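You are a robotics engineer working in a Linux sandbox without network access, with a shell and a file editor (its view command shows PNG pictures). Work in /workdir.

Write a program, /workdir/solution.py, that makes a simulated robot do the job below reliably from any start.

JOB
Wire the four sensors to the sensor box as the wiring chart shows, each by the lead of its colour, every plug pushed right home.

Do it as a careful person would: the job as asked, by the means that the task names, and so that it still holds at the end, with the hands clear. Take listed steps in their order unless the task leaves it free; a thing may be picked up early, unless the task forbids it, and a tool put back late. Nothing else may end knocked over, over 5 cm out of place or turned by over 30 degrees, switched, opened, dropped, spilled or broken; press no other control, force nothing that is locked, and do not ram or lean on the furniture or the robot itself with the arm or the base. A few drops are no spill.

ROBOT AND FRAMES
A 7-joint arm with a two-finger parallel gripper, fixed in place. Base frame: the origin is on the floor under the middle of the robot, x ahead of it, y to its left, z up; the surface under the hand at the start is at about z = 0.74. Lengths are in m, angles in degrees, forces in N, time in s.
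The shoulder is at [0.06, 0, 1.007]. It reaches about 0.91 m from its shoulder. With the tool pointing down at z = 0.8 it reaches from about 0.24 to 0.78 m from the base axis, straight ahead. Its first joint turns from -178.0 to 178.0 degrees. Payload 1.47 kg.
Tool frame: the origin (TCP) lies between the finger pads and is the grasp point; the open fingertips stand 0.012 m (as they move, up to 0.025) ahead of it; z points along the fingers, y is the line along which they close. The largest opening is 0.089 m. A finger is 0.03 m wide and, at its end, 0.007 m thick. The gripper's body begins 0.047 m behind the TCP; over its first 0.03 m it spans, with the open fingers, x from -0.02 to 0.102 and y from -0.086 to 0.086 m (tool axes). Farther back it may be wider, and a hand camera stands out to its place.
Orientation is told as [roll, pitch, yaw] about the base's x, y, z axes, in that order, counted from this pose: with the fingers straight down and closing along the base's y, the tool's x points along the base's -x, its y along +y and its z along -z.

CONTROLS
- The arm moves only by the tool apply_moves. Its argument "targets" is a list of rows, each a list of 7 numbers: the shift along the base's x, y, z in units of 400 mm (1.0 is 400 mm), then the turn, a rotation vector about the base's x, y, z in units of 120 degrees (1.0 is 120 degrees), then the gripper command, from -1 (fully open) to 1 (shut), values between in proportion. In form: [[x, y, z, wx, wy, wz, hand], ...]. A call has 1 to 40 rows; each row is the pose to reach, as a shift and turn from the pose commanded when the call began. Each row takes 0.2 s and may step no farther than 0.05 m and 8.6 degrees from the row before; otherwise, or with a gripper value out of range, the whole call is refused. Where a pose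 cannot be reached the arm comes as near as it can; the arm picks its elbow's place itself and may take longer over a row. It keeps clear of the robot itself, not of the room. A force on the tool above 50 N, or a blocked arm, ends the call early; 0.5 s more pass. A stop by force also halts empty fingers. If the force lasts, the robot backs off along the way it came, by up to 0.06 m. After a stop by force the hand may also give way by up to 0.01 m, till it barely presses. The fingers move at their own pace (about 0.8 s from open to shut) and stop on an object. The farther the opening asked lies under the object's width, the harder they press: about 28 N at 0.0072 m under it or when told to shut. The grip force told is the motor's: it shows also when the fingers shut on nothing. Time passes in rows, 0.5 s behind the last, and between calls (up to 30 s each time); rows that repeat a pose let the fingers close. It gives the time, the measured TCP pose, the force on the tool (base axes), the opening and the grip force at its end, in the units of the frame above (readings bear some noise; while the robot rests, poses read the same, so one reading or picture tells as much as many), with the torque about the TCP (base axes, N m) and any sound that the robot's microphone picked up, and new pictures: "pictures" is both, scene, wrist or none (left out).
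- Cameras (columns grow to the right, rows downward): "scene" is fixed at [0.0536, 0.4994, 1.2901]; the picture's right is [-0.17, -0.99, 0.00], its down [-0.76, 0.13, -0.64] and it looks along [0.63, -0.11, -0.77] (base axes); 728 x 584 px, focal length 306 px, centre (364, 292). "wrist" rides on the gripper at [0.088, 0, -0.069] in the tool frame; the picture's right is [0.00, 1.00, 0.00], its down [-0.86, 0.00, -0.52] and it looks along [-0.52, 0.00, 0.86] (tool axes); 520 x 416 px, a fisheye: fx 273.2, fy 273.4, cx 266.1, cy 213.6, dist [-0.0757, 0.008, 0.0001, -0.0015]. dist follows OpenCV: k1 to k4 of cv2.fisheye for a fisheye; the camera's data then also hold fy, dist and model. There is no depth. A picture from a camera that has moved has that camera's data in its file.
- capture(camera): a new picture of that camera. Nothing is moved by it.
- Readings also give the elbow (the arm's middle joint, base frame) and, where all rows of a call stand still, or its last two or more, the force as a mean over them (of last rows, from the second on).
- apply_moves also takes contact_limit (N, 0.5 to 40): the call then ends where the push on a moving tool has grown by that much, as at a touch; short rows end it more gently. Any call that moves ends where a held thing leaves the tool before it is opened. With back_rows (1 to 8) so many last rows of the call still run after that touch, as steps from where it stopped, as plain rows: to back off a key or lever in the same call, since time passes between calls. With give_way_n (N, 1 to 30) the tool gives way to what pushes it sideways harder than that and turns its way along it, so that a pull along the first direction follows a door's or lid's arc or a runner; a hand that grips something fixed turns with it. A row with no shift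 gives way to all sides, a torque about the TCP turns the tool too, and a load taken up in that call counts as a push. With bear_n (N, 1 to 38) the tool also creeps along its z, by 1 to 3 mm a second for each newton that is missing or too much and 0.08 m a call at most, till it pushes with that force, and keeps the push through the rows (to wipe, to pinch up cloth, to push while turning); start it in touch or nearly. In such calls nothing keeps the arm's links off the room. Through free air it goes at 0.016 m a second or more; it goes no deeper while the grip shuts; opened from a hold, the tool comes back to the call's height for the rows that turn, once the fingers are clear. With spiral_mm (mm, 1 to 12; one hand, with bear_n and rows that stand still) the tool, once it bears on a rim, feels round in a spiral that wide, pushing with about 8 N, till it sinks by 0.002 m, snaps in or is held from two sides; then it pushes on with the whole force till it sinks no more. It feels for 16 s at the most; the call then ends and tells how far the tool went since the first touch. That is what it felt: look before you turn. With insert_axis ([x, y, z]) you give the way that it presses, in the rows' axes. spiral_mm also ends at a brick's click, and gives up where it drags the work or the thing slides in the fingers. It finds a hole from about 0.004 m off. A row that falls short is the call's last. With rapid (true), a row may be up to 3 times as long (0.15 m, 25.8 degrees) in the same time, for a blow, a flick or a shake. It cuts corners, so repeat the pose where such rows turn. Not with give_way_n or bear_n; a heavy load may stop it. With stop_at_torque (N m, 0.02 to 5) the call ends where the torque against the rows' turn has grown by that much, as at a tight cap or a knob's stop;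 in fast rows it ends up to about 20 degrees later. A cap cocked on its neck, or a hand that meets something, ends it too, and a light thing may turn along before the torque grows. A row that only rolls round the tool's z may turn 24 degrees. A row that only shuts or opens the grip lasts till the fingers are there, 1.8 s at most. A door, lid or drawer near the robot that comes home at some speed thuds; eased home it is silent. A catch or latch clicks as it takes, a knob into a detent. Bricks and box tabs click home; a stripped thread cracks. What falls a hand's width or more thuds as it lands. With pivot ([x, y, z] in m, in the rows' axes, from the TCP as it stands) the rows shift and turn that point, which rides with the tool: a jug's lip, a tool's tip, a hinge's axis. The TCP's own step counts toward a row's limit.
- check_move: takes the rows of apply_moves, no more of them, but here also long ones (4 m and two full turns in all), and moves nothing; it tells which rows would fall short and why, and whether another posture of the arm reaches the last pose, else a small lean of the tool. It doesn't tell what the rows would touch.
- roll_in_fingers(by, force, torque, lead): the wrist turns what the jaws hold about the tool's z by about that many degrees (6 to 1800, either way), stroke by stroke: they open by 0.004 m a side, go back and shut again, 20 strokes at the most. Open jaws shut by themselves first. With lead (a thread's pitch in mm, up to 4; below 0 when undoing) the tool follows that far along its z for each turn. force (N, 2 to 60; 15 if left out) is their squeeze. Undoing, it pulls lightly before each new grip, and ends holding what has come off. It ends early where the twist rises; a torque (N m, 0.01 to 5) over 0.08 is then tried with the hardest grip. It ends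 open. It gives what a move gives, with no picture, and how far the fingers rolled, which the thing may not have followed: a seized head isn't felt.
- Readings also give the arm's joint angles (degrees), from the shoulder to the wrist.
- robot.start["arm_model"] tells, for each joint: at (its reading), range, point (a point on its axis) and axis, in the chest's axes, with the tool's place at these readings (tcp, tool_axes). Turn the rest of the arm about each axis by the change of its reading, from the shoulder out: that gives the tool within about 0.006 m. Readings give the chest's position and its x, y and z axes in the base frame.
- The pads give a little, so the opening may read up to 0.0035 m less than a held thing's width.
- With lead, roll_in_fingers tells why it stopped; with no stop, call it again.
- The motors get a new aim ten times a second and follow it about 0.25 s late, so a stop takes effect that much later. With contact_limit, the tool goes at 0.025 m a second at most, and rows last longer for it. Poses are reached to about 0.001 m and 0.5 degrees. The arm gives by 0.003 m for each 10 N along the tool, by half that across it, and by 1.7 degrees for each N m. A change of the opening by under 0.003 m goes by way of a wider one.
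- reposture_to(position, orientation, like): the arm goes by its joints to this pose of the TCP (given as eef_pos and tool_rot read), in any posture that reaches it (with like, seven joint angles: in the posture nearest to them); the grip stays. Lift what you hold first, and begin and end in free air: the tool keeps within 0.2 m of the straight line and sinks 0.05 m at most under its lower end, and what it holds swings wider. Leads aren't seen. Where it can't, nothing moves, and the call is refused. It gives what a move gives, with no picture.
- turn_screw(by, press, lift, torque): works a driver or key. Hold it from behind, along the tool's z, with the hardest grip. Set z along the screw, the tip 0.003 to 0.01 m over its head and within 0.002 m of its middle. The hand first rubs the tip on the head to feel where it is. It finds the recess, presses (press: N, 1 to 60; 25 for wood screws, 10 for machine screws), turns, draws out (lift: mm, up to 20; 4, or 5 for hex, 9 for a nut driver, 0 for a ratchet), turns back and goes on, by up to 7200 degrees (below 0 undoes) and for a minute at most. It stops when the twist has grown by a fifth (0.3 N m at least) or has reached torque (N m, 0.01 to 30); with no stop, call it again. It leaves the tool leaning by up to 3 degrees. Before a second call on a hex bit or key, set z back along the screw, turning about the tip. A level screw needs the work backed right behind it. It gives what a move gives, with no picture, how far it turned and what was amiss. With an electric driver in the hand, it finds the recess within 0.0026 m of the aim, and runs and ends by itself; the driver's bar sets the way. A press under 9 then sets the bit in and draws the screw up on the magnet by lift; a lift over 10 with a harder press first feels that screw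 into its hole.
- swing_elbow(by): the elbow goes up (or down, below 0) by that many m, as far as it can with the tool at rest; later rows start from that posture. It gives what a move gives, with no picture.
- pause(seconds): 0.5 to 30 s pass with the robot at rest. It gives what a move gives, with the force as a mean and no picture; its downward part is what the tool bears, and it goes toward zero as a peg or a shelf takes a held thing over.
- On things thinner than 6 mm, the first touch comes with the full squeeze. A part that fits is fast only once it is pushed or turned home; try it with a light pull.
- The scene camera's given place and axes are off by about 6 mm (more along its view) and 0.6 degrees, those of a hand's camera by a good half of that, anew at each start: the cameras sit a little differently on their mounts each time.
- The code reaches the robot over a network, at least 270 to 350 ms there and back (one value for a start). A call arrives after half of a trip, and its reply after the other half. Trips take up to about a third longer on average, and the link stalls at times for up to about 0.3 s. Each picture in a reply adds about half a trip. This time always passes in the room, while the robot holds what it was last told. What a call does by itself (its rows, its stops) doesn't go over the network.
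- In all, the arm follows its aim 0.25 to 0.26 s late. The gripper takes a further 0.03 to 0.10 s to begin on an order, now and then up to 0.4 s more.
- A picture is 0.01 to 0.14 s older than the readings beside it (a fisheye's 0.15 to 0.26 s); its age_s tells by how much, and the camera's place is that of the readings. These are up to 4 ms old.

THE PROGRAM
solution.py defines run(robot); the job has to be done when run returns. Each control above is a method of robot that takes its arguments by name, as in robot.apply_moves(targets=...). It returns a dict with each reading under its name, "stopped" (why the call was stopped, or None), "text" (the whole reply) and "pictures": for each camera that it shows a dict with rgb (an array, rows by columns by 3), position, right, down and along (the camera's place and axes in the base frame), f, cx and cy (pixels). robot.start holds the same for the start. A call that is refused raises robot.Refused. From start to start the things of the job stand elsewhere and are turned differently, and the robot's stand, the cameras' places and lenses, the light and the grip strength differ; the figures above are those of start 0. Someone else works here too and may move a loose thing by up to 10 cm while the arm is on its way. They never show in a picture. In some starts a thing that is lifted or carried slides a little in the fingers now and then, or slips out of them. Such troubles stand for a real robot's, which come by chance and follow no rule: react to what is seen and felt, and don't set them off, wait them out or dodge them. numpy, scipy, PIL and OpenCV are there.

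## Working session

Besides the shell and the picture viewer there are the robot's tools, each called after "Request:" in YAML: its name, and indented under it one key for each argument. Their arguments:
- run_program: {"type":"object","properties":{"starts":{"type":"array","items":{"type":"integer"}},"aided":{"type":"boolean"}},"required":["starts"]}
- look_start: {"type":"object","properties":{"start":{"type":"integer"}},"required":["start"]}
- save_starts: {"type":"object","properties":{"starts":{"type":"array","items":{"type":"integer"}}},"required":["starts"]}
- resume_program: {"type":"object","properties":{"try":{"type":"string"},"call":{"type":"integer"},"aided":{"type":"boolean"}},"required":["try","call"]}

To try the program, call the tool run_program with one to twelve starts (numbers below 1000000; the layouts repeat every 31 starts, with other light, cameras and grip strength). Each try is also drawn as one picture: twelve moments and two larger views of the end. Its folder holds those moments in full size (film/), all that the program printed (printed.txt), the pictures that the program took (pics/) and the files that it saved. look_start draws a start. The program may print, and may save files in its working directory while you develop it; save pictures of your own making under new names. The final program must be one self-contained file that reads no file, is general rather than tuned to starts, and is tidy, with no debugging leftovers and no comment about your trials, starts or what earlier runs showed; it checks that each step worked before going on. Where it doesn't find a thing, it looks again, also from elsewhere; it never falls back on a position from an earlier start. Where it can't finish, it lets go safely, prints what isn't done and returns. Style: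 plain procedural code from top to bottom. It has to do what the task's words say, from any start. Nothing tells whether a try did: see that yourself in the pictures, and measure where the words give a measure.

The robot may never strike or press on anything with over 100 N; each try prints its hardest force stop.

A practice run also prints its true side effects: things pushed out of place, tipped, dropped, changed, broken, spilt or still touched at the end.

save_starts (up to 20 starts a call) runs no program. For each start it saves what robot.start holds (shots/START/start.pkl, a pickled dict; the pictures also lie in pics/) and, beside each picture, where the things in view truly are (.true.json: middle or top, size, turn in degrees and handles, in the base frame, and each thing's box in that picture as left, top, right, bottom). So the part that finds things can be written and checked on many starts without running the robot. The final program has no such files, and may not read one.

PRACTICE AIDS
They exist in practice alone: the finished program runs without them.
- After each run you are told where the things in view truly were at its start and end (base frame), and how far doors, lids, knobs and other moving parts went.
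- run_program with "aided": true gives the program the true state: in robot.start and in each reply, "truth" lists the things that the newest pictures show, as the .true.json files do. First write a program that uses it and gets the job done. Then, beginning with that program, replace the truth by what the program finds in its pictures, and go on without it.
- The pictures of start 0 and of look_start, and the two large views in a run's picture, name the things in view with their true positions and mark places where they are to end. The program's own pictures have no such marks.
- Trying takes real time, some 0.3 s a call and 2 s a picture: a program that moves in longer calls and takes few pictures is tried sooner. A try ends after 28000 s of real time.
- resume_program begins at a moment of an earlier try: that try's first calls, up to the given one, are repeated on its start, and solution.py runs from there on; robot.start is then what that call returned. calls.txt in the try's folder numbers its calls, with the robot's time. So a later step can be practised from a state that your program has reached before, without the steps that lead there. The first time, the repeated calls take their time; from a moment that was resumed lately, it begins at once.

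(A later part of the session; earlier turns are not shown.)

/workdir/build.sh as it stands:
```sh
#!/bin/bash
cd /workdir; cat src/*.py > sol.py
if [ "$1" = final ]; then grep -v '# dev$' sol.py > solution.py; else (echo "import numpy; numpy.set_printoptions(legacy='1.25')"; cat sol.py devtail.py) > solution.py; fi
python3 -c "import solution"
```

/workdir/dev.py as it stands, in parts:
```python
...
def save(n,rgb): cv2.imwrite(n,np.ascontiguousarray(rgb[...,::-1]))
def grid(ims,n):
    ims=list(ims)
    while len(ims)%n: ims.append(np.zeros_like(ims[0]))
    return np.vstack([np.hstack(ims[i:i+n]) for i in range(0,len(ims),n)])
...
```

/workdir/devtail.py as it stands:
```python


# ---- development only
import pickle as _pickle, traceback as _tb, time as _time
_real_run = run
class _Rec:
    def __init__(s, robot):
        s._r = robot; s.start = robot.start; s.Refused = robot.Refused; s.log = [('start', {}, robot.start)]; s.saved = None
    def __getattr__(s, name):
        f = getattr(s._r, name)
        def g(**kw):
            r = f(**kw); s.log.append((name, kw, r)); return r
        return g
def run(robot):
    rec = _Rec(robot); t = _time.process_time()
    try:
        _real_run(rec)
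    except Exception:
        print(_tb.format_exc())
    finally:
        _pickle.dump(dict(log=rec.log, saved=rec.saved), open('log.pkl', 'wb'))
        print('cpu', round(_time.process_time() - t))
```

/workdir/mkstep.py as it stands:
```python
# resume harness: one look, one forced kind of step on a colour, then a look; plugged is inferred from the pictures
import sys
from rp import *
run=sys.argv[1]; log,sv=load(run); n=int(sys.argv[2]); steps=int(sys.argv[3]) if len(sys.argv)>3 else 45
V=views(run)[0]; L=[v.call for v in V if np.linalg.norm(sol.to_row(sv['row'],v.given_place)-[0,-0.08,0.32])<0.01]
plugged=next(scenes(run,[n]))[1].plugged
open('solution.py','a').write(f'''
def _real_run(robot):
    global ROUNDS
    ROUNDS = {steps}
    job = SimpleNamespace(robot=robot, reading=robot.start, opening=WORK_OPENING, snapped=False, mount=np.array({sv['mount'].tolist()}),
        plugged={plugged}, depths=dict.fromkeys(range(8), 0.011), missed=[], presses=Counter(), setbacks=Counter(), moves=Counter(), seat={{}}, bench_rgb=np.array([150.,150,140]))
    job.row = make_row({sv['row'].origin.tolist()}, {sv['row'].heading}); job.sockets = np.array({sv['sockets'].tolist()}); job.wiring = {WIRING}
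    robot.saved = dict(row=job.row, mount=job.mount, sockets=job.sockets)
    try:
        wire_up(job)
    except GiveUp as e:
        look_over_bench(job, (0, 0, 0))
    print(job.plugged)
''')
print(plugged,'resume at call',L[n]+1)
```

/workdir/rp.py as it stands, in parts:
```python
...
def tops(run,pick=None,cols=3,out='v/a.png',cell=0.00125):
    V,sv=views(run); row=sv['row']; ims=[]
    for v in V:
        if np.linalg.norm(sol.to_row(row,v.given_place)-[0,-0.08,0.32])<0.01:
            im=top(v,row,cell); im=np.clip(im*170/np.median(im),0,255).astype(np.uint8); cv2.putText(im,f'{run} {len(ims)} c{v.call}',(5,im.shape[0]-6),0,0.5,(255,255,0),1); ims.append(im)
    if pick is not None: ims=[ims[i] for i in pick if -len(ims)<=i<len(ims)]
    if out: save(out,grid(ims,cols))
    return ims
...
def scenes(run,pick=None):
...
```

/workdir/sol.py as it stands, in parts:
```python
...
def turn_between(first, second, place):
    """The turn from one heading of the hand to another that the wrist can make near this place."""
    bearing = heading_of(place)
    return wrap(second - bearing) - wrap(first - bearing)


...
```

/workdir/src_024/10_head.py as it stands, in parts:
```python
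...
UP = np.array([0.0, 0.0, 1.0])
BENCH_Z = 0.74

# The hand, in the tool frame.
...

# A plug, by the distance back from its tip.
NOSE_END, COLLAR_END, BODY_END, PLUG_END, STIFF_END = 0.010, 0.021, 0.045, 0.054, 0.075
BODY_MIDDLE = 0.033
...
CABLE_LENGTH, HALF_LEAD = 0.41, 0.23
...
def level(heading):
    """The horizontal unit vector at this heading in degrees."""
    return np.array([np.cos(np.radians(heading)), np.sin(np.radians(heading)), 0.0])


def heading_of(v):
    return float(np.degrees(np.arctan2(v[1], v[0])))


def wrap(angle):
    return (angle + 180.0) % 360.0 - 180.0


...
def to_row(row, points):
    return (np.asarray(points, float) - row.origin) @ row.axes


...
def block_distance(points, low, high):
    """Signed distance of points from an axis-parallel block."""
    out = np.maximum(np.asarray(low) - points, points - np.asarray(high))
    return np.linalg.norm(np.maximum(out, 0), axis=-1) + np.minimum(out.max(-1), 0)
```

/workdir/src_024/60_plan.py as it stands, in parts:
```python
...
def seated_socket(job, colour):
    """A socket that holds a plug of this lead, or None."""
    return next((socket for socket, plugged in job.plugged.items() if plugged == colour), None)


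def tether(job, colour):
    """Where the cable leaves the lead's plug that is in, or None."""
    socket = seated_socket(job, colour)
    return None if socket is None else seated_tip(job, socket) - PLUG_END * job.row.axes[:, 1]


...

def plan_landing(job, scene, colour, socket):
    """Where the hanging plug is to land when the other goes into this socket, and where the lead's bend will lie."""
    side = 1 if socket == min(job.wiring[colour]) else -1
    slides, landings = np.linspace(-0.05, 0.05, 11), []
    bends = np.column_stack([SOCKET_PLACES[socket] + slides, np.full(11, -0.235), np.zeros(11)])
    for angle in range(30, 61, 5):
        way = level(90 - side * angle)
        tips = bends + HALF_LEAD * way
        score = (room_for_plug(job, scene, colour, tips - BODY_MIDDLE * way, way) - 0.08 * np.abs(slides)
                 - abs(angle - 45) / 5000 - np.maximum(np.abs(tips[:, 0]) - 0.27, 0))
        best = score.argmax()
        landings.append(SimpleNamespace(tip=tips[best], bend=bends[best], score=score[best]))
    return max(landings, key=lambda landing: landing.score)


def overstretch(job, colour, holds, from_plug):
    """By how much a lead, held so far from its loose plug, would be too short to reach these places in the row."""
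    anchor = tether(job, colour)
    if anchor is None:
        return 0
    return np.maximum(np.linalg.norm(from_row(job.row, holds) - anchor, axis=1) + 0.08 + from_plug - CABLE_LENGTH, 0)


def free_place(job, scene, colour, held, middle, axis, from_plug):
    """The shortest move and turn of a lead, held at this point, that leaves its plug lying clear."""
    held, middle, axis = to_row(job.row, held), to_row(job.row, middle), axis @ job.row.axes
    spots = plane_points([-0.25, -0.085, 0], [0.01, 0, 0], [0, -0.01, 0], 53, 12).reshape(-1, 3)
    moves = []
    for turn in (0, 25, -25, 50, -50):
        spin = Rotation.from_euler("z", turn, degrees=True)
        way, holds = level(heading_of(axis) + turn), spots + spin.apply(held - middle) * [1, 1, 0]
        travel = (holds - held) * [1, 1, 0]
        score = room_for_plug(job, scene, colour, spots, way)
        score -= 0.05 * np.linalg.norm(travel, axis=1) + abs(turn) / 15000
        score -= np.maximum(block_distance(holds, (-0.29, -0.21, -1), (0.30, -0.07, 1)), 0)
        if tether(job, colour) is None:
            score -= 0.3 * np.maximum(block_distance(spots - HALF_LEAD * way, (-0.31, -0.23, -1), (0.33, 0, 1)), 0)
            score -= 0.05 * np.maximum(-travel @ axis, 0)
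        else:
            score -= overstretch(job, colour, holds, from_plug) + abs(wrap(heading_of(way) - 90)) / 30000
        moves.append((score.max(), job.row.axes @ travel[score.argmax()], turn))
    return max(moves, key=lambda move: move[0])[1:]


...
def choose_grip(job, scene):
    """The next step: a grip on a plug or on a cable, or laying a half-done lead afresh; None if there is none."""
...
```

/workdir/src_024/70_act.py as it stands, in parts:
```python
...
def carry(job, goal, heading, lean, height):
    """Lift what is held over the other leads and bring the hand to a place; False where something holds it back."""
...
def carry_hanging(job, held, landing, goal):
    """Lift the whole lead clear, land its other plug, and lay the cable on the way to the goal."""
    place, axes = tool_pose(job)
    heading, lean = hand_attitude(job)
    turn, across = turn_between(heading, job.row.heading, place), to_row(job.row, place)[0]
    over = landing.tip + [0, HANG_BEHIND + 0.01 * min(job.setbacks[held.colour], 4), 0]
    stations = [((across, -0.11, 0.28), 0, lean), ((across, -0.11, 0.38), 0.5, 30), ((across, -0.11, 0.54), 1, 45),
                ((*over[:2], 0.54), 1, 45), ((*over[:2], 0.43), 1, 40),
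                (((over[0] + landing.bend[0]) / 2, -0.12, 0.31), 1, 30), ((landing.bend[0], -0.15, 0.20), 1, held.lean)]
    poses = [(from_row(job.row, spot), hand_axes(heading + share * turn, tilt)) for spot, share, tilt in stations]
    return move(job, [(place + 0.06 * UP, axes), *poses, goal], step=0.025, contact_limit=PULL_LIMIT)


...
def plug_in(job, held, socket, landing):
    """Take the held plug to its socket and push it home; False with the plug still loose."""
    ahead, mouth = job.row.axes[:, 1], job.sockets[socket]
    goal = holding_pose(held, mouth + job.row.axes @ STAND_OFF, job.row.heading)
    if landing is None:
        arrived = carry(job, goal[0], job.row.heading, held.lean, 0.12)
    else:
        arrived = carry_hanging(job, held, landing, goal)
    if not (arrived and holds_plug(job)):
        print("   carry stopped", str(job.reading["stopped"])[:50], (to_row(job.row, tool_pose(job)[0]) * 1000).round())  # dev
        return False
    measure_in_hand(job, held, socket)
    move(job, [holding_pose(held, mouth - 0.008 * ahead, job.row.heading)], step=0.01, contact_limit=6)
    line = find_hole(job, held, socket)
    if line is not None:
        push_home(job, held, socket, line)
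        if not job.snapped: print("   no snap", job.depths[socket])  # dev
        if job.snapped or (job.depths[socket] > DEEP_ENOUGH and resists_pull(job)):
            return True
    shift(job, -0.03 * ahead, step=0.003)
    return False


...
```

View /workdir/v/a.png

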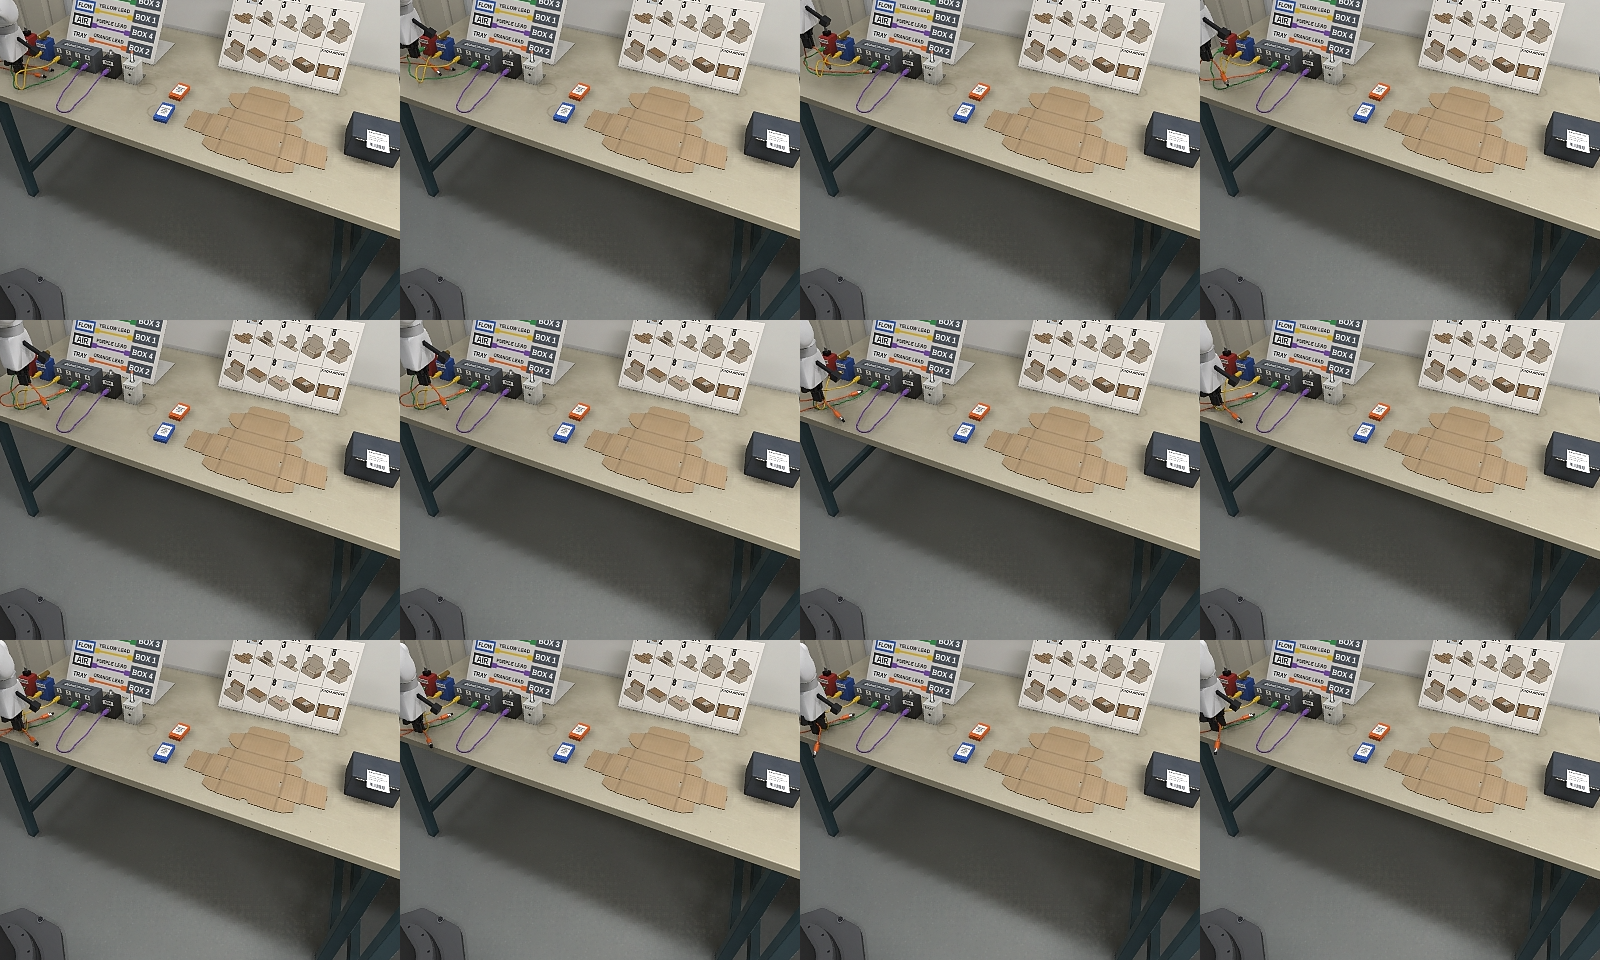

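```bash
cd /workdir && python3 - <<'E'
import glob,cv2,numpy as np
from dev import *
fs=sorted(glob.glob('runs/025_start114/pics/*scene.png'))
ims=[cv2.imread(f)[...,::-1] for f in fs]
save('v/a.png',grid([cv2.resize(im[195:355,150:330],None,fx=2.2,fy=2.2,interpolation=cv2.INTER_CUBIC) for im in [ims[i] for i in (0,1,2,3,4,5,7,9,10,11,12,13)]],4))
E
```

```text
(no output)
```

View /workdir/v/a.png

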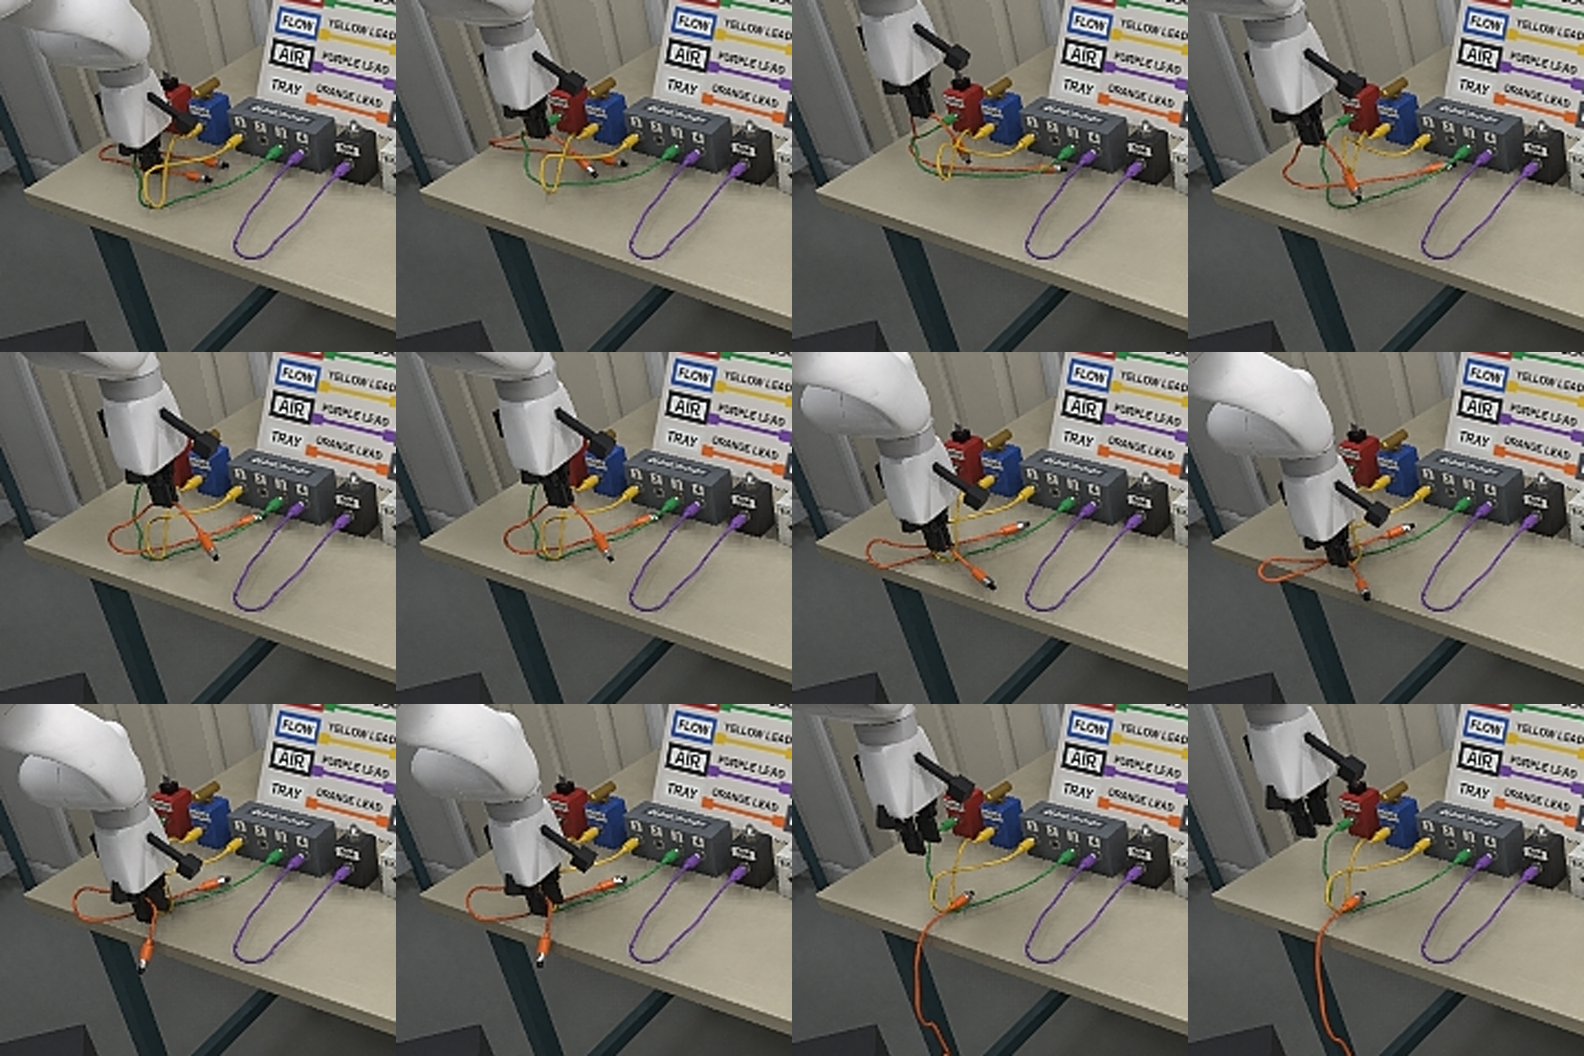

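```bash
cd /workdir && for r in 014 015 016 017 020 022 024; do echo "$r tries $(ls -d runs/${r}_* | wc -l) cable $(cat runs/${r}_*/printed.txt | grep -c '^[0-9]* cable') afresh $(cat runs/${r}_*/printed.txt | grep -c afresh) stopped $(cat runs/${r}_*/printed.txt | grep -c 'carry stopped') nohole $(cat runs/${r}_*/printed.txt | grep -c 'no hole')"; done; grep -h 'carry stopped' runs/02[024]_*/printed.txt | sed 's/.*changed//' ; grep -B2 -A3 afresh runs/01[4-7]_*/printed.txt runs/02[024]_*/printed.txt | cut -c1-120; grep -A1 '^[0-9]* cable' runs/02[024]_*/printed.txt | cut -c6-110 | grep -v '^$'
```

```text
014 tries 8 cable 27 afresh 8 stopped 1 nohole 0
015 tries 8 cable 8 afresh 0 stopped 4 nohole 1
016 tries 8 cable 5 afresh 0 stopped 2 nohole 3
017 tries 9 cable 11 afresh 0 stopped 1 nohole 1
020 tries 9 cable 12 afresh 2 stopped 6 nohole 1
022 tries 10 cable 10 afresh 1 stopped 9 nohole 1
024 tries 10 cable 15 afresh 2 stopped 6 nohole 1
 by [-127. -111.  185.]
 by [-128. -113.  189.]
 by [-128. -112.  194.]
 by [-126. -109.  195.]
 by [  34. -110.  173.]
 b [156. -87. 120.]
 by [  34. -102.  157.]
 by [  30. -105.  174.]
 by [  35. -108.  176.]
 by [  38. -109.  186.]
 by [  36. -106.  177.]
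 by [  40. -107.  176.]
 by [ -90. -128.  184.]
 by [ -87. -119.  152.]
 by [  38. -108.  148.]
 by [ 39. -85.  80.]
 by [-127. -125.  221.]
 b [-249. -108.  395.]
   carry stopped None [-236.  -83.  103.]
 by [-127. -112.  184.]
 by [-152. -129.  210.]
runs/014_start0/printed.txt-0 orange TRAY [-47. -83.   6.] -98 0.0
runs/014_start0/printed.txt-   landing [  13. -175.] 0.028
runs/014_start0/printed.txt:1 afresh orange
runs/014_start0/printed.txt-   pulled [ -0.2 -25.2  -0.2] 0.0146
runs/014_start0/printed.txt-   landing [  13. -175.] 0.028
runs/014_start0/printed.txt-2 orange BOX 2 [  10. -159.    7.] 62 0.9
--
runs/014_start1/printed.txt-2 purple AIR [-127. -211.    7.] -107 0.0
runs/014_start1/printed.txt-   landing [ 28. -47.] 0.028
runs/014_start1/printed.txt:3 afresh purple
runs/014_start1/printed.txt-   pulled [  0.4 -24.3   0.5] 0.0148
runs/014_start1/printed.txt-   landing [ -82. -175.] 0.027
runs/014_start1/printed.txt-4 purple BOX 4 [ -85. -178.    6.] 72 0.0
--
runs/014_start1/printed.txt-8 green DOOR [ 79. -30.   7.] 20 1.2
runs/014_start1/printed.txt-   landing [  17. -175.] 0.025
runs/014_start1/printed.txt:9 afresh green
runs/014_start1/printed.txt-   pulled [ -0.5 -24.1  -1. ] 0.0147
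runs/014_start1/printed.txt-   landing [  11. -156.] 0.026
runs/014_start1/printed.txt-   nose (0, 0, 0) [-1.5 -0.1 -0.5]
runs/014_start1/printed.txt:10 afresh green
runs/014_start1/printed.txt-   pulled [ -0.9 -24.4  -1.3] 0.0147
runs/014_start1/printed.txt-   landing [  11. -156.] 0.025
runs/014_start1/printed.txt-   peck 0 -2.9
runs/014_start1/printed.txt:11 afresh green
runs/014_start1/printed.txt-   pulled [  0.6 -23.1   0.4] 0.0152
runs/014_start1/printed.txt-   landing [  11. -156.] 0.026
runs/014_start1/printed.txt-12 green BOX 3 [  18. -243.    8.] -121 0.0
--
runs/014_start6/printed.txt-   landing [   9. -156.] 0.027
runs/014_start6/printed.txt-   peck 0 -2.9
runs/014_start6/printed.txt:15 afresh orange
runs/014_start6/printed.txt-   pulled [  0.1 -24.5   0.1] 0.0147
runs/014_start6/printed.txt-   landing [   9. -156.] 0.027
runs/014_start6/printed.txt-   nose (0, 0, 0) [2.5 0.1 0.9]
runs/014_start6/printed.txt-   peck 0 2.2
runs/014_start6/printed.txt:16 afresh orange
runs/014_start6/printed.txt-   pulled [ -1.  -25.4   0.6] 0.015
runs/014_start6/printed.txt-   landing [  -1. -156.] 0.026
runs/014_start6/printed.txt-17 orange BOX 2 [  64. -224.    7.] 159 3.7
--
runs/014_start7/printed.txt-9 cable yellow [-136. -208.    4.] 0.06 1.7
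runs/014_start7/printed.txt-   aside [3. 6. 0.] 25
runs/014_start7/printed.txt:10 afresh yellow
runs/014_start7/printed.txt-   pulled [ -0.1 -24.9  -0.5] 0.0147
runs/014_start7/printed.txt-   landing [-68. -47.] 0.024
runs/014_start7/printed.txt-11 yellow BOX 1 [ -71. -156.    6.] -51 4.7
--
runs/020_start49/printed.txt-1 yellow BOX 1 [  69. -111.   12.] -50 0.5 
runs/020_start49/printed.txt-2 purple AIR [ -31. -199.    6.] -89 0.4 
runs/020_start49/printed.txt:3 afresh purple
runs/020_start49/printed.txt-   pulled [ -1.6 -25.4   0.3] 0.0148
runs/020_start49/printed.txt-4 press [6] [(6, (-0.0, 0.57), 0.0085)]
runs/020_start49/printed.txt-5 purple BOX 4 [ 83. -89.   7.] 32 6.3 R
--
runs/020_start50/printed.txt-   empty 7
runs/020_start50/printed.txt-8 orange TRAY [ 87. -68.  19.] 4 1.5 
runs/020_start50/printed.txt:9 afresh purple
runs/020_start50/printed.txt-   pulled [ -0.4 -24.3   0.2] 0.0149
runs/020_start50/printed.txt-   peck 0 2.2
runs/020_start50/printed.txt-10 purple AIR [167. -11.   7.] -10 3.0 
--
runs/022_start85/printed.txt-0 green DOOR [ 83. -85.   8.] 88 0.0 
runs/022_start85/printed.txt:1 afresh green
runs/022_start85/printed.txt-   pulled [ -0.1 -25.5  -0.2] 0.0148
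runs/022_start85/printed.txt-2 green BOX 3 [-22. -79.   8.] -51 4.3 
runs/022_start85/printed.txt-3 orange BOX 2 [-108.  -49.    6.] -66 1.7 
--
runs/024_start115/printed.txt-   short 0.0044
runs/024_start115/printed.txt-1 yellow FLOW [  15. -186.    6.] 87 0.0 
runs/024_start115/printed.txt:2 afresh yellow
runs/024_start115/printed.txt-   pulled [ -0.9 -24.7   0.3] 0.0145
runs/024_start115/printed.txt-3 yellow BOX 1 [  13. -100.    7.] -41 1.4 
runs/024_start115/printed.txt-4 cable purple [-184.  -92.    6.] 0.029 0.5
--
runs/024_start94/printed.txt-0 yellow FLOW [   6. -212.    7.] 93 0.0 
runs/024_start94/printed.txt:1 afresh yellow
runs/024_start94/printed.txt-   pulled [ -2.4 -25.2   0.7] 0.0149
runs/024_start94/printed.txt-2 yellow BOX 1 [  7. -73.   8.] -32 0.0 
runs/024_start94/printed.txt-3 purple BOX 4 [-120. -176.    7.] -111 2.0 
020_start43/printed.txt:9 cable green [-163. -178.    5.] 0.026 0.5
020_start43/printed.txt-   aside [-48. -15.   0.] 50
020_start43/printed.txt:10 cable green [-187. -175.    4.] 0.028 0.4
020_start43/printed.txt-   aside [-63.  -2.   0.] 0
020_start44/printed.txt:2 cable yellow [-135. -214.    4.] 0.122 4.0
020_start44/printed.txt-   aside [13. 13.  0.] 25
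020_start44/printed.txt:5 cable green [-148. -230.    6.] 0.13 4.4
020_start44/printed.txt-   aside [34. 42.  0.] 0
020_start47/printed.txt:6 cable yellow [ 208. -152.    4.] 0.062 1.7
020_start47/printed.txt-   aside [-124.  -31.    0.] 0
020_start47/printed.txt:9 cable yellow [-120. -210.    5.] 0.085 3.0
020_start47/printed.txt-   aside [5. 5. 0.] -25
020_start49/printed.txt:7 cable green [ 116. -162.    8.] 0.087 2.6
020_start49/printed.txt-   aside [-14.  -5.   0.] 50
020_start50/printed.txt:11 cable yellow [ 124. -150.    5.] 0.064 3.3
020_start50/printed.txt-   aside [-32. -38.   0.] 0
020_start51/printed.txt:6 cable green [182. -99.   5.] 0.039 1.4
020_start51/printed.txt-   aside [-130.  -95.    0.] 25
020_start51/printed.txt:7 cable green [ 114. -161.    9.] 0.026 0.6
020_start51/printed.txt-   aside [-72. -24.   0.] 50
020_start51/printed.txt:9 cable green [ 176. -101.    4.] 0.058 1.3
020_start51/printed.txt-   aside [-119.  -90.    0.] 50
020_start51/printed.txt:10 cable green [ 101. -132.   19.] 0.026 0.4
020_start51/printed.txt-   aside [-68. -58.   0.] 50
022_start62/printed.txt:1 cable green [-219. -222.    5.] 0.129 4.3
022_start62/printed.txt-   aside [-67.  16.   0.] 0
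022_start81/printed.txt:6 cable purple [-190. -161.    4.] 0.066 2.1
022_start81/printed.txt-   aside [111. -16.   0.] 0
022_start82/printed.txt:7 cable green [184. -91.   5.] 0.035 0.6
022_start82/printed.txt-   aside [-129.  -94.    0.] 25
022_start83/printed.txt:6 cable yellow [ 184. -163.    4.] 0.143 4.9
022_start83/printed.txt-   aside [-24.  -2.   0.] 25
022_start84/printed.txt:6 cable orange [-122. -113.    4.] 0.043 1.0
022_start84/printed.txt-   aside [ 47. -82.   0.] 0
022_start84/printed.txt:12 cable green [ 166. -186.    4.] 0.126 4.1
022_start84/printed.txt-   aside [-22. -24.   0.] 25
022_start85/printed.txt:4 cable orange [  53. -176.    4.] 0.034 0.5
022_start85/printed.txt-   aside [-26.  27.   0.] 0
022_start85/printed.txt:9 cable purple [-87. -88.   4.] 0.063 7.2
022_start85/printed.txt-   aside [ 96. -26.   0.] 0
022_start85/printed.txt:10 cable purple [ -59. -178.   20.] 0.148 4.9
022_start85/printed.txt-   aside [ 1. 19.  0.] -50
022_start85/printed.txt:11 cable purple [   2. -131.   17.] 0.062 1.8
022_start85/printed.txt-   aside [ 4. 11.  0.] -50
024_start107/printed.txt:4 cable orange [-196.  -81.    4.] 0.027 0.5
024_start107/printed.txt-   aside [149. -82.   0.] -25
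024_start107/printed.txt:5 cable green [252. -95.   3.] 0.098 3.1
024_start107/printed.txt-   aside [-155.  -58.    0.] 0
024_start108/printed.txt:4 cable green [ 78. -95.   3.] 0.06 1.4
024_start108/printed.txt-   aside [ 20. -54.   0.] 0
024_start113/printed.txt:7 cable green [192. -82.   3.] 0.043 0.9
024_start113/printed.txt-   aside [-130. -106.    0.] 25
024_start114/printed.txt:6 cable orange [-175. -106.    5.] 0.061 2.9
024_start114/printed.txt-   aside [ 92. -96.   0.] 0
024_start114/printed.txt:7 cable orange [ -79. -228.    8.] 0.034 0.2
024_start114/printed.txt-   aside [-122.   53.    0.] 50
024_start115/printed.txt:4 cable purple [-184.  -92.    6.] 0.029 0.5
024_start115/printed.txt-   aside [ 126. -102.    0.] 0
024_start115/printed.txt:7 cable orange [-109.  -65.    4.] 0.027 0.6
024_start115/printed.txt-   aside [ 238. -129.    0.] 0
024_start115/printed.txt:12 cable green [  71. -167.    3.] 0.085 2.4
024_start115/printed.txt-   cable width 0.0 5.0
024_start115/printed.txt:13 cable green [  73. -184.    3.] 0.099 2.9
024_start115/printed.txt-   aside [-155.   14.    0.] 50
024_start115/printed.txt:14 cable green [  31. -118.    9.] 0.026 0.2
024_start115/printed.txt-   aside [-215.    5.    0.] 50
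024_start115/printed.txt:16 cable green [  17. -117.    7.] 0.026 0.2
024_start115/printed.txt-   aside [-199.    2.    0.] 50
024_start116/printed.txt:1 cable green [ -57. -135.    6.] 0.035 0.5
024_start116/printed.txt-   aside [  1. -60.   0.] -25
024_start116/printed.txt:7 cable yellow [ 121. -127.    5.] 0.026 0.3
024_start116/printed.txt-   aside [-116.  -26.    0.] 0
024_start99/printed.txt:5 cable orange [-291.  -43.    4.] 0.156 5.5
024_start99/printed.txt-   drag to [-325. -110.    0.]
```

```bash
cd /workdir && python3 -c "
import rp
from dev import *
ims=[]
for run,r in (('020_start49',3),('022_start85',1),('024_start115',2),('024_start94',1)):
    ims+=rp.tops(run,pick=[r-1,r,r+1],out=None)
save('v/a.png',grid(ims,3))"
```

```text
(no output)
```

View /workdir/v/a.png

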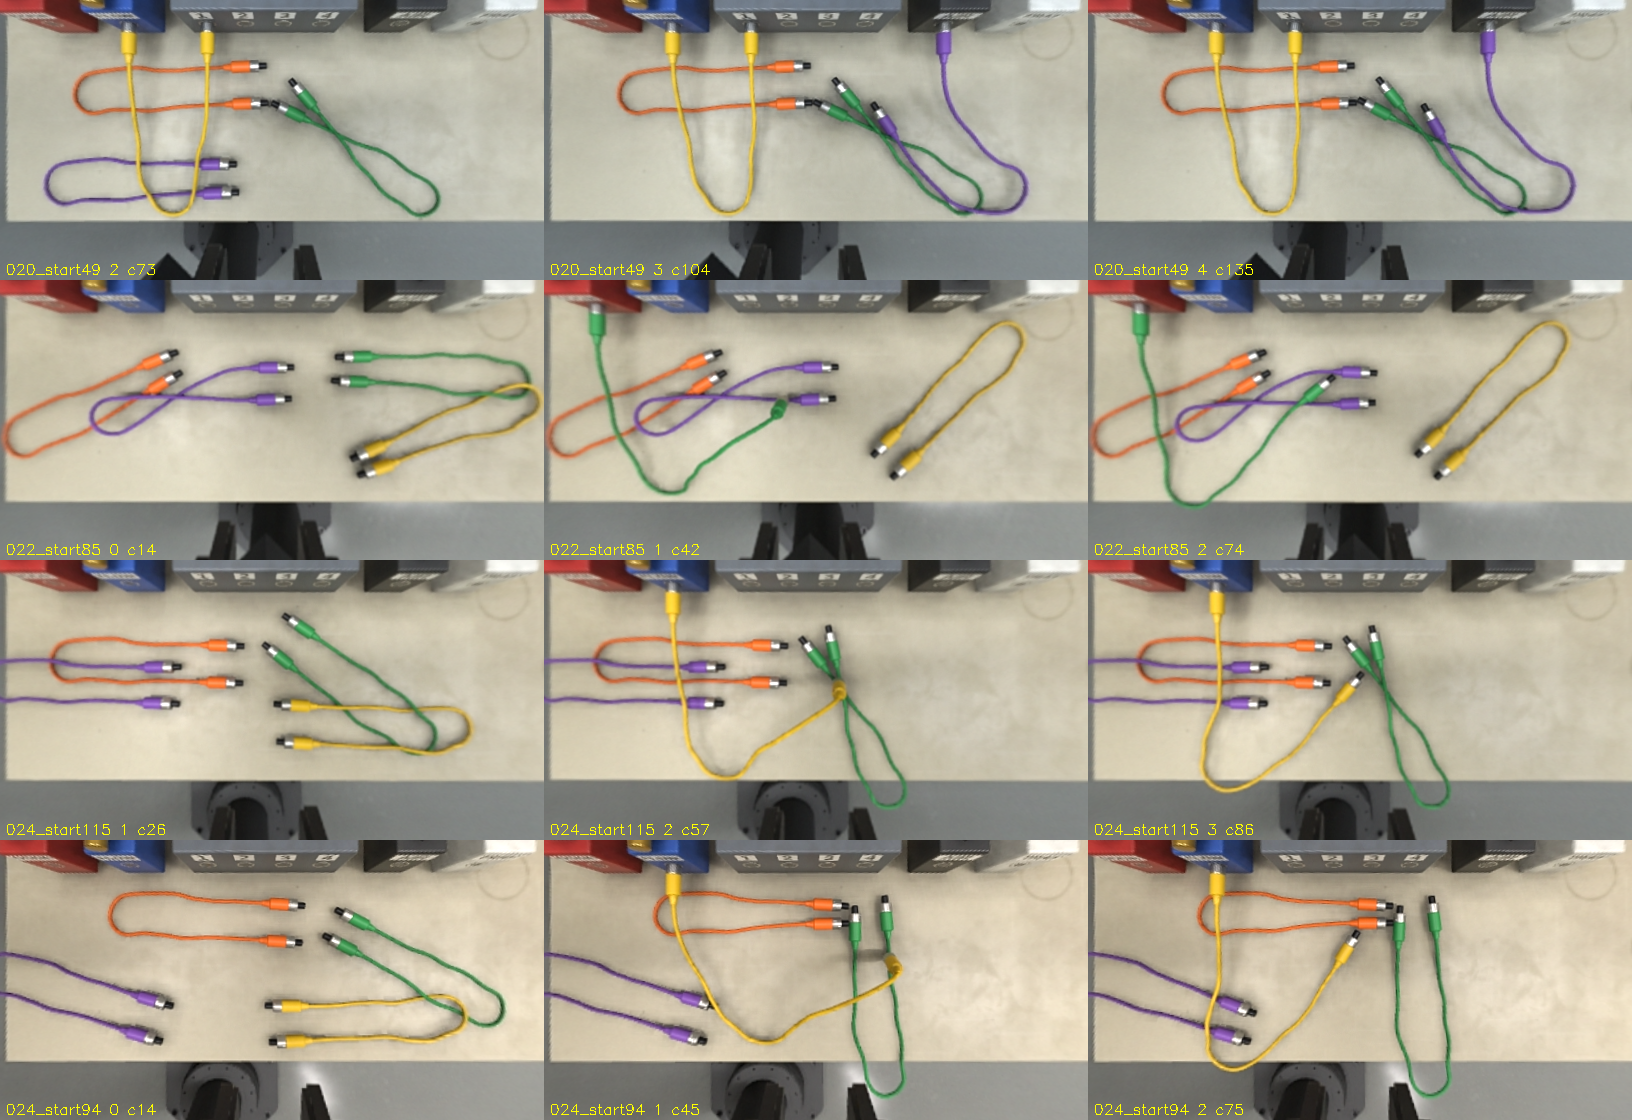

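```bash
cd /workdir && python3 - <<'E'
import re
def sub(f,a,b):
    s=open(f).read(); assert s.count(a)==1,(f,a,s.count(a)); open(f,'w').write(s.replace(a,b))
sub('src/10_head.py','''BENCH_Z = 0.74
''','''BENCH_Z = 0.74
''')
sub('src/10_head.py','''
# A plug, by the distance''','''
# A block in row coordinates that ends just short of the bench's near edges.
INSIDE_EDGES = ((-0.315, -0.228, -1), (1, 1, 1))

# A plug, by the distance''')
sub('src/60_plan.py','''def plan_landing(job, scene, colour, socket):''','''def overhang(job, scene, colour):
    """Where a lead with a plug out of sight runs off the bench, in row coordinates; None if it doesn't."""
    known = sum(plug.colour == colour for plug in scene.plugs) + (seated_socket(job, colour) is not None)
    points = to_row(job.row, scene.cables[colour])
    beyond = block_distance(points, *INSIDE_EDGES)
    if known == 2 or beyond.max(initial=0) == 0:
        return None
    return np.maximum(points[beyond.argmax(), :2], (-0.335, -0.27))


def plan_landing(job, scene, colour, socket):''')
sub('src/60_plan.py','''    slides, landings = np.linspace(-0.05, 0.05, 11), []
''','''    slides, edge, landings = np.linspace(-0.05, 0.05, 11), overhang(job, scene, colour), []
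''')
sub('src/60_plan.py','''bend=bends[best], score=score[best]))''','''bend=bends[best], score=score[best], edge=edge))''')
sub('src/60_plan.py','''    """The shortest move and turn of a lead, held at this point, that leaves its plug lying clear."""
''','''    """The shortest move and turn of a lead, held at this point, that leaves its plug lying clear.

    A plug that dangles may swing to either side, and over an edge it would pull a loose lead off the bench.
    """
''')
sub('src/60_plan.py','''        if tether(job, colour) is None:
            score -= 0.3 * np.maximum(block_distance(spots - HALF_LEAD * way, (-0.31, -0.23, -1), (0.33, 0, 1)), 0)
            score -= 0.05 * np.maximum(-travel @ axis, 0)
        else:
            score -= overstretch(job, colour, holds, from_plug) + abs(wrap(heading_of(way) - 90)) / 30000
''','''        swings = (from_plug + BODY_MIDDLE) * np.array([level(heading_of(way) + swing) for swing in (-75, 0, 75)])
        beyond = block_distance(holds + swings[:, None], *INSIDE_EDGES).max(0, initial=0)
        if tether(job, colour) is None:
            score -= 0.3 * np.maximum(block_distance(spots - HALF_LEAD * way, (-0.31, -0.23, -1), (0.33, 0, 1)), 0)
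            score -= 2 * beyond + 0.05 * np.maximum(-travel @ axis, 0)
        else:
            score -= 0.1 * beyond + overstretch(job, colour, holds, from_plug) + abs(wrap(heading_of(way) - 90)) / 30000
''')
sub('src/70_act.py','''    turn, across = turn_between(heading, job.row.heading, place), to_row(job.row, place)[0]
''','''    turn = turn_between(heading, job.row.heading, place)
    lift = (to_row(job.row, place)[0], -0.11) if landing.edge is None else landing.edge
''')
sub('src/70_act.py','''[((across, -0.11, 0.28), 0, lean), ((across, -0.11, 0.38), 0.5, 30), ((across, -0.11, 0.54), 1, 45),''','''[((*lift, 0.28), 0, lean), ((*lift, 0.38), 0.5, 30), ((*lift, 0.54), 1, 45),''')
sub('src/70_act.py','''    if landing is None:
        arrived = carry(job, goal[0], job.row.heading, held.lean, 0.12)
    else:
        arrived = carry_hanging(job, held, landing, goal)
''','''    arrived = landing is not None and carry_hanging(job, held, landing, goal)
    if landing is not None and landing.edge is not None: print("   edge", (landing.edge * 1000).round(), arrived)  # dev
    if not arrived and (landing is None or landing.edge is not None):
        arrived = carry(job, goal[0], job.row.heading, held.lean, 0.12)
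''')
sub('src/70_act.py','''    """Take the held plug to its socket and push it home; False with the plug still loose."""
''','''    """Take the held plug to its socket and push it home; False with the plug still loose.

    A lead that catches on the bench's edge is plugged in all the same, since it would fall if it were put down.
    """
''')
E
./build.sh && python3 - <<'E'
import rp,sol,numpy as np
np.set_printoptions(legacy='1.25',suppress=True)
for run,rs in (('024_start114',[6,7,8]),('024_start115',[4,7,13]),('024_start107',[4,5]),('022_start84',[6]),('022_start81',[6]),('024_start116',[1])):
  for n,job,sc in rp.scenes(run,rs):
    g=sol.choose_grip(job,sc)
    if g.kind=='cable' and g.plug is not None:
        t,turn=sol.free_place(job,sc,g.colour,g.place,g.plug.middle,g.plug.axis,g.from_plug)
        print(run,n,g.colour,'teth',sol.tether(job,g.colour) is not None,(sol.to_row(job.row,g.place)*1000).round(),round(g.from_plug,3),'head',round(sol.wrap(sol.heading_of(g.plug.axis)-job.row.heading)),'->',(sol.to_row(job.row,g.place+t)*1000).round(),turn,sol.overhang(job,sc,g.colour))
    else: print(run,n,g.kind,g.colour,sol.overhang(job,sc,g.colour))
E
```

```text
024_start114 6 orange teth False [-175. -106.   24.] 0.061 head -86 -> [ -48. -135.   24.] -50 None
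024_start114 7 orange teth False [ -79. -228.   24.] 0.034 head 12 -> [-202. -175.   24.] 50 [-0.06737091 -0.25211721]
024_start114 8 plug orange [-0.13252212 -0.25676729]
024_start115 4 purple teth False [-184.  -92.   24.] 0.029 head -90 -> [ -39. -158.   24.] -50 None
024_start115 7 orange teth False [-109.  -65.   24.] 0.027 head -92 -> [ 149. -154.   24.] 0 None
024_start115 13 green teth False [  73. -184.   24.] 0.099 head 20 -> [-103. -120.   24.] 50 None
024_start107 4 orange teth False [-196.  -81.   24.] 0.027 head -66 -> [ -47. -163.   24.] -25 None
024_start107 5 green teth False [252. -95.  24.] 0.098 head 59 -> [-117.  -96.   24.] 25 None
022_start84 6 orange teth False [-122. -113.   24.] 0.043 head -89 -> [ -59. -148.   24.] -25 None
022_start81 6 purple teth False [-190. -161.   24.] 0.066 head -101 -> [ -53. -131.   24.] -25 None
024_start116 1 green teth True [ -57. -135.   24.] 0.035 head -43 -> [ -60. -159.   24.] -50 None
```

```bash
cd /workdir && ./build.sh && python3 mkstep.py 024_start114 8 6
```

```text
{0: 'green', 4: 'green', 1: 'yellow', 2: 'yellow', 6: 'purple', 5: 'purple'} resume at call 221
```

Request:
resume_program:
  try: "024_start114"
  call: 221

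```text
start 114: the program ran to its end; ended at 1140 s after 123 calls; force stops 0; side effects: none; picture: runs/026_start114/film.png
truly, at the start (base frame, m): green lead middle [0.558, 0.286, 0.743]; green plug middle [0.45, 0.356, 0.747], turned -134.0 degrees; green plug middle [0.481, 0.39, 0.747], turned 48.0 degrees; yellow lead middle [0.434, 0.32, 0.743]; yellow plug middle [0.386, 0.41, 0.747], turned 52.0 degrees; yellow plug middle [0.415, 0.446, 0.747], turned 51.0 degrees; purple lead middle [0.172, 0.57, 0.743]; purple plug middle [0.23, 0.456, 0.747], turned 39.0 degrees; purple plug middle [0.267, 0.484, 0.747], turned 40.0 degrees; orange lead middle [0.247, 0.603, 0.743]; orange plug middle [0.326, 0.503, 0.747], turned 51.0 degrees; orange plug middle [0.357, 0.537, 0.747], turned 50.0 degrees
truly, at the end (base frame, m): green lead middle [0.293, 0.5, 0.76]; green plug middle [0.278, 0.667, 0.78], turned -23.0 degrees; green plug middle [0.459, 0.486, 0.78], turned -20.0 degrees; yellow lead middle [0.293, 0.495, 0.782]; yellow plug middle [0.4, 0.545, 0.78], turned 116.0 degrees; yellow plug middle [0.338, 0.607, 0.78], turned 135.0 degrees; purple lead middle [0.431, 0.338, 0.761]; purple plug middle [0.55, 0.395, 0.78], turned -45.0 degrees; purple plug middle [0.489, 0.456, 0.78], turned 13.0 degrees; orange lead middle [0.326, 0.371, 0.75]; orange plug middle [0.426, 0.258, 0.748], turned -93.0 degrees; orange plug middle [0.429, 0.515, 0.78], turned -45.0 degrees; blue case middle [0.679, 0.148, 0.748], turned -42.0 degrees; orange case middle [0.764, 0.233, 0.748], turned -49.0 degrees
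truly, parts that move: brown mailer left inner wall turns from 90 (shut) to 0 (open) degrees: -0 at the start, -0 to -0 on the way, -0 at the end; brown mailer left wall top turns from 90 (shut) to 0 (open) degrees: -0 at the start, -0 to -0 on the way, -0 at the end
0 orange BOX 2 [-274. -119.    7.] 45 0.0 
   edge [-133. -257.] True
1 afresh orange
   pulled [  1.  -26.3   0.7] 0.0148
   edge [ -26. -245.] True
2 orange TRAY [ 180. -185.    6.] -49 1.7 
   short 0.0044
3 cable orange [  95. -247.    3.] 0.051 1.4
   cable width 0.0 4.2
4 cable orange [  78. -247.    2.] 0.068 2.7
   cable width 0.0003 1.9
5 cable orange [  38. -243.    2.] 0.112 3.7
   cable width 0.0 1.6
{0: 'green', 4: 'green', 1: 'yellow', 2: 'yellow', 6: 'purple', 5: 'purple', 3: 'orange'}
cpu 28
```

```bash
cd /workdir && python3 -c "
import rp
rp.tops('026_start114',cols=3)"
```

```text
(no output)
```

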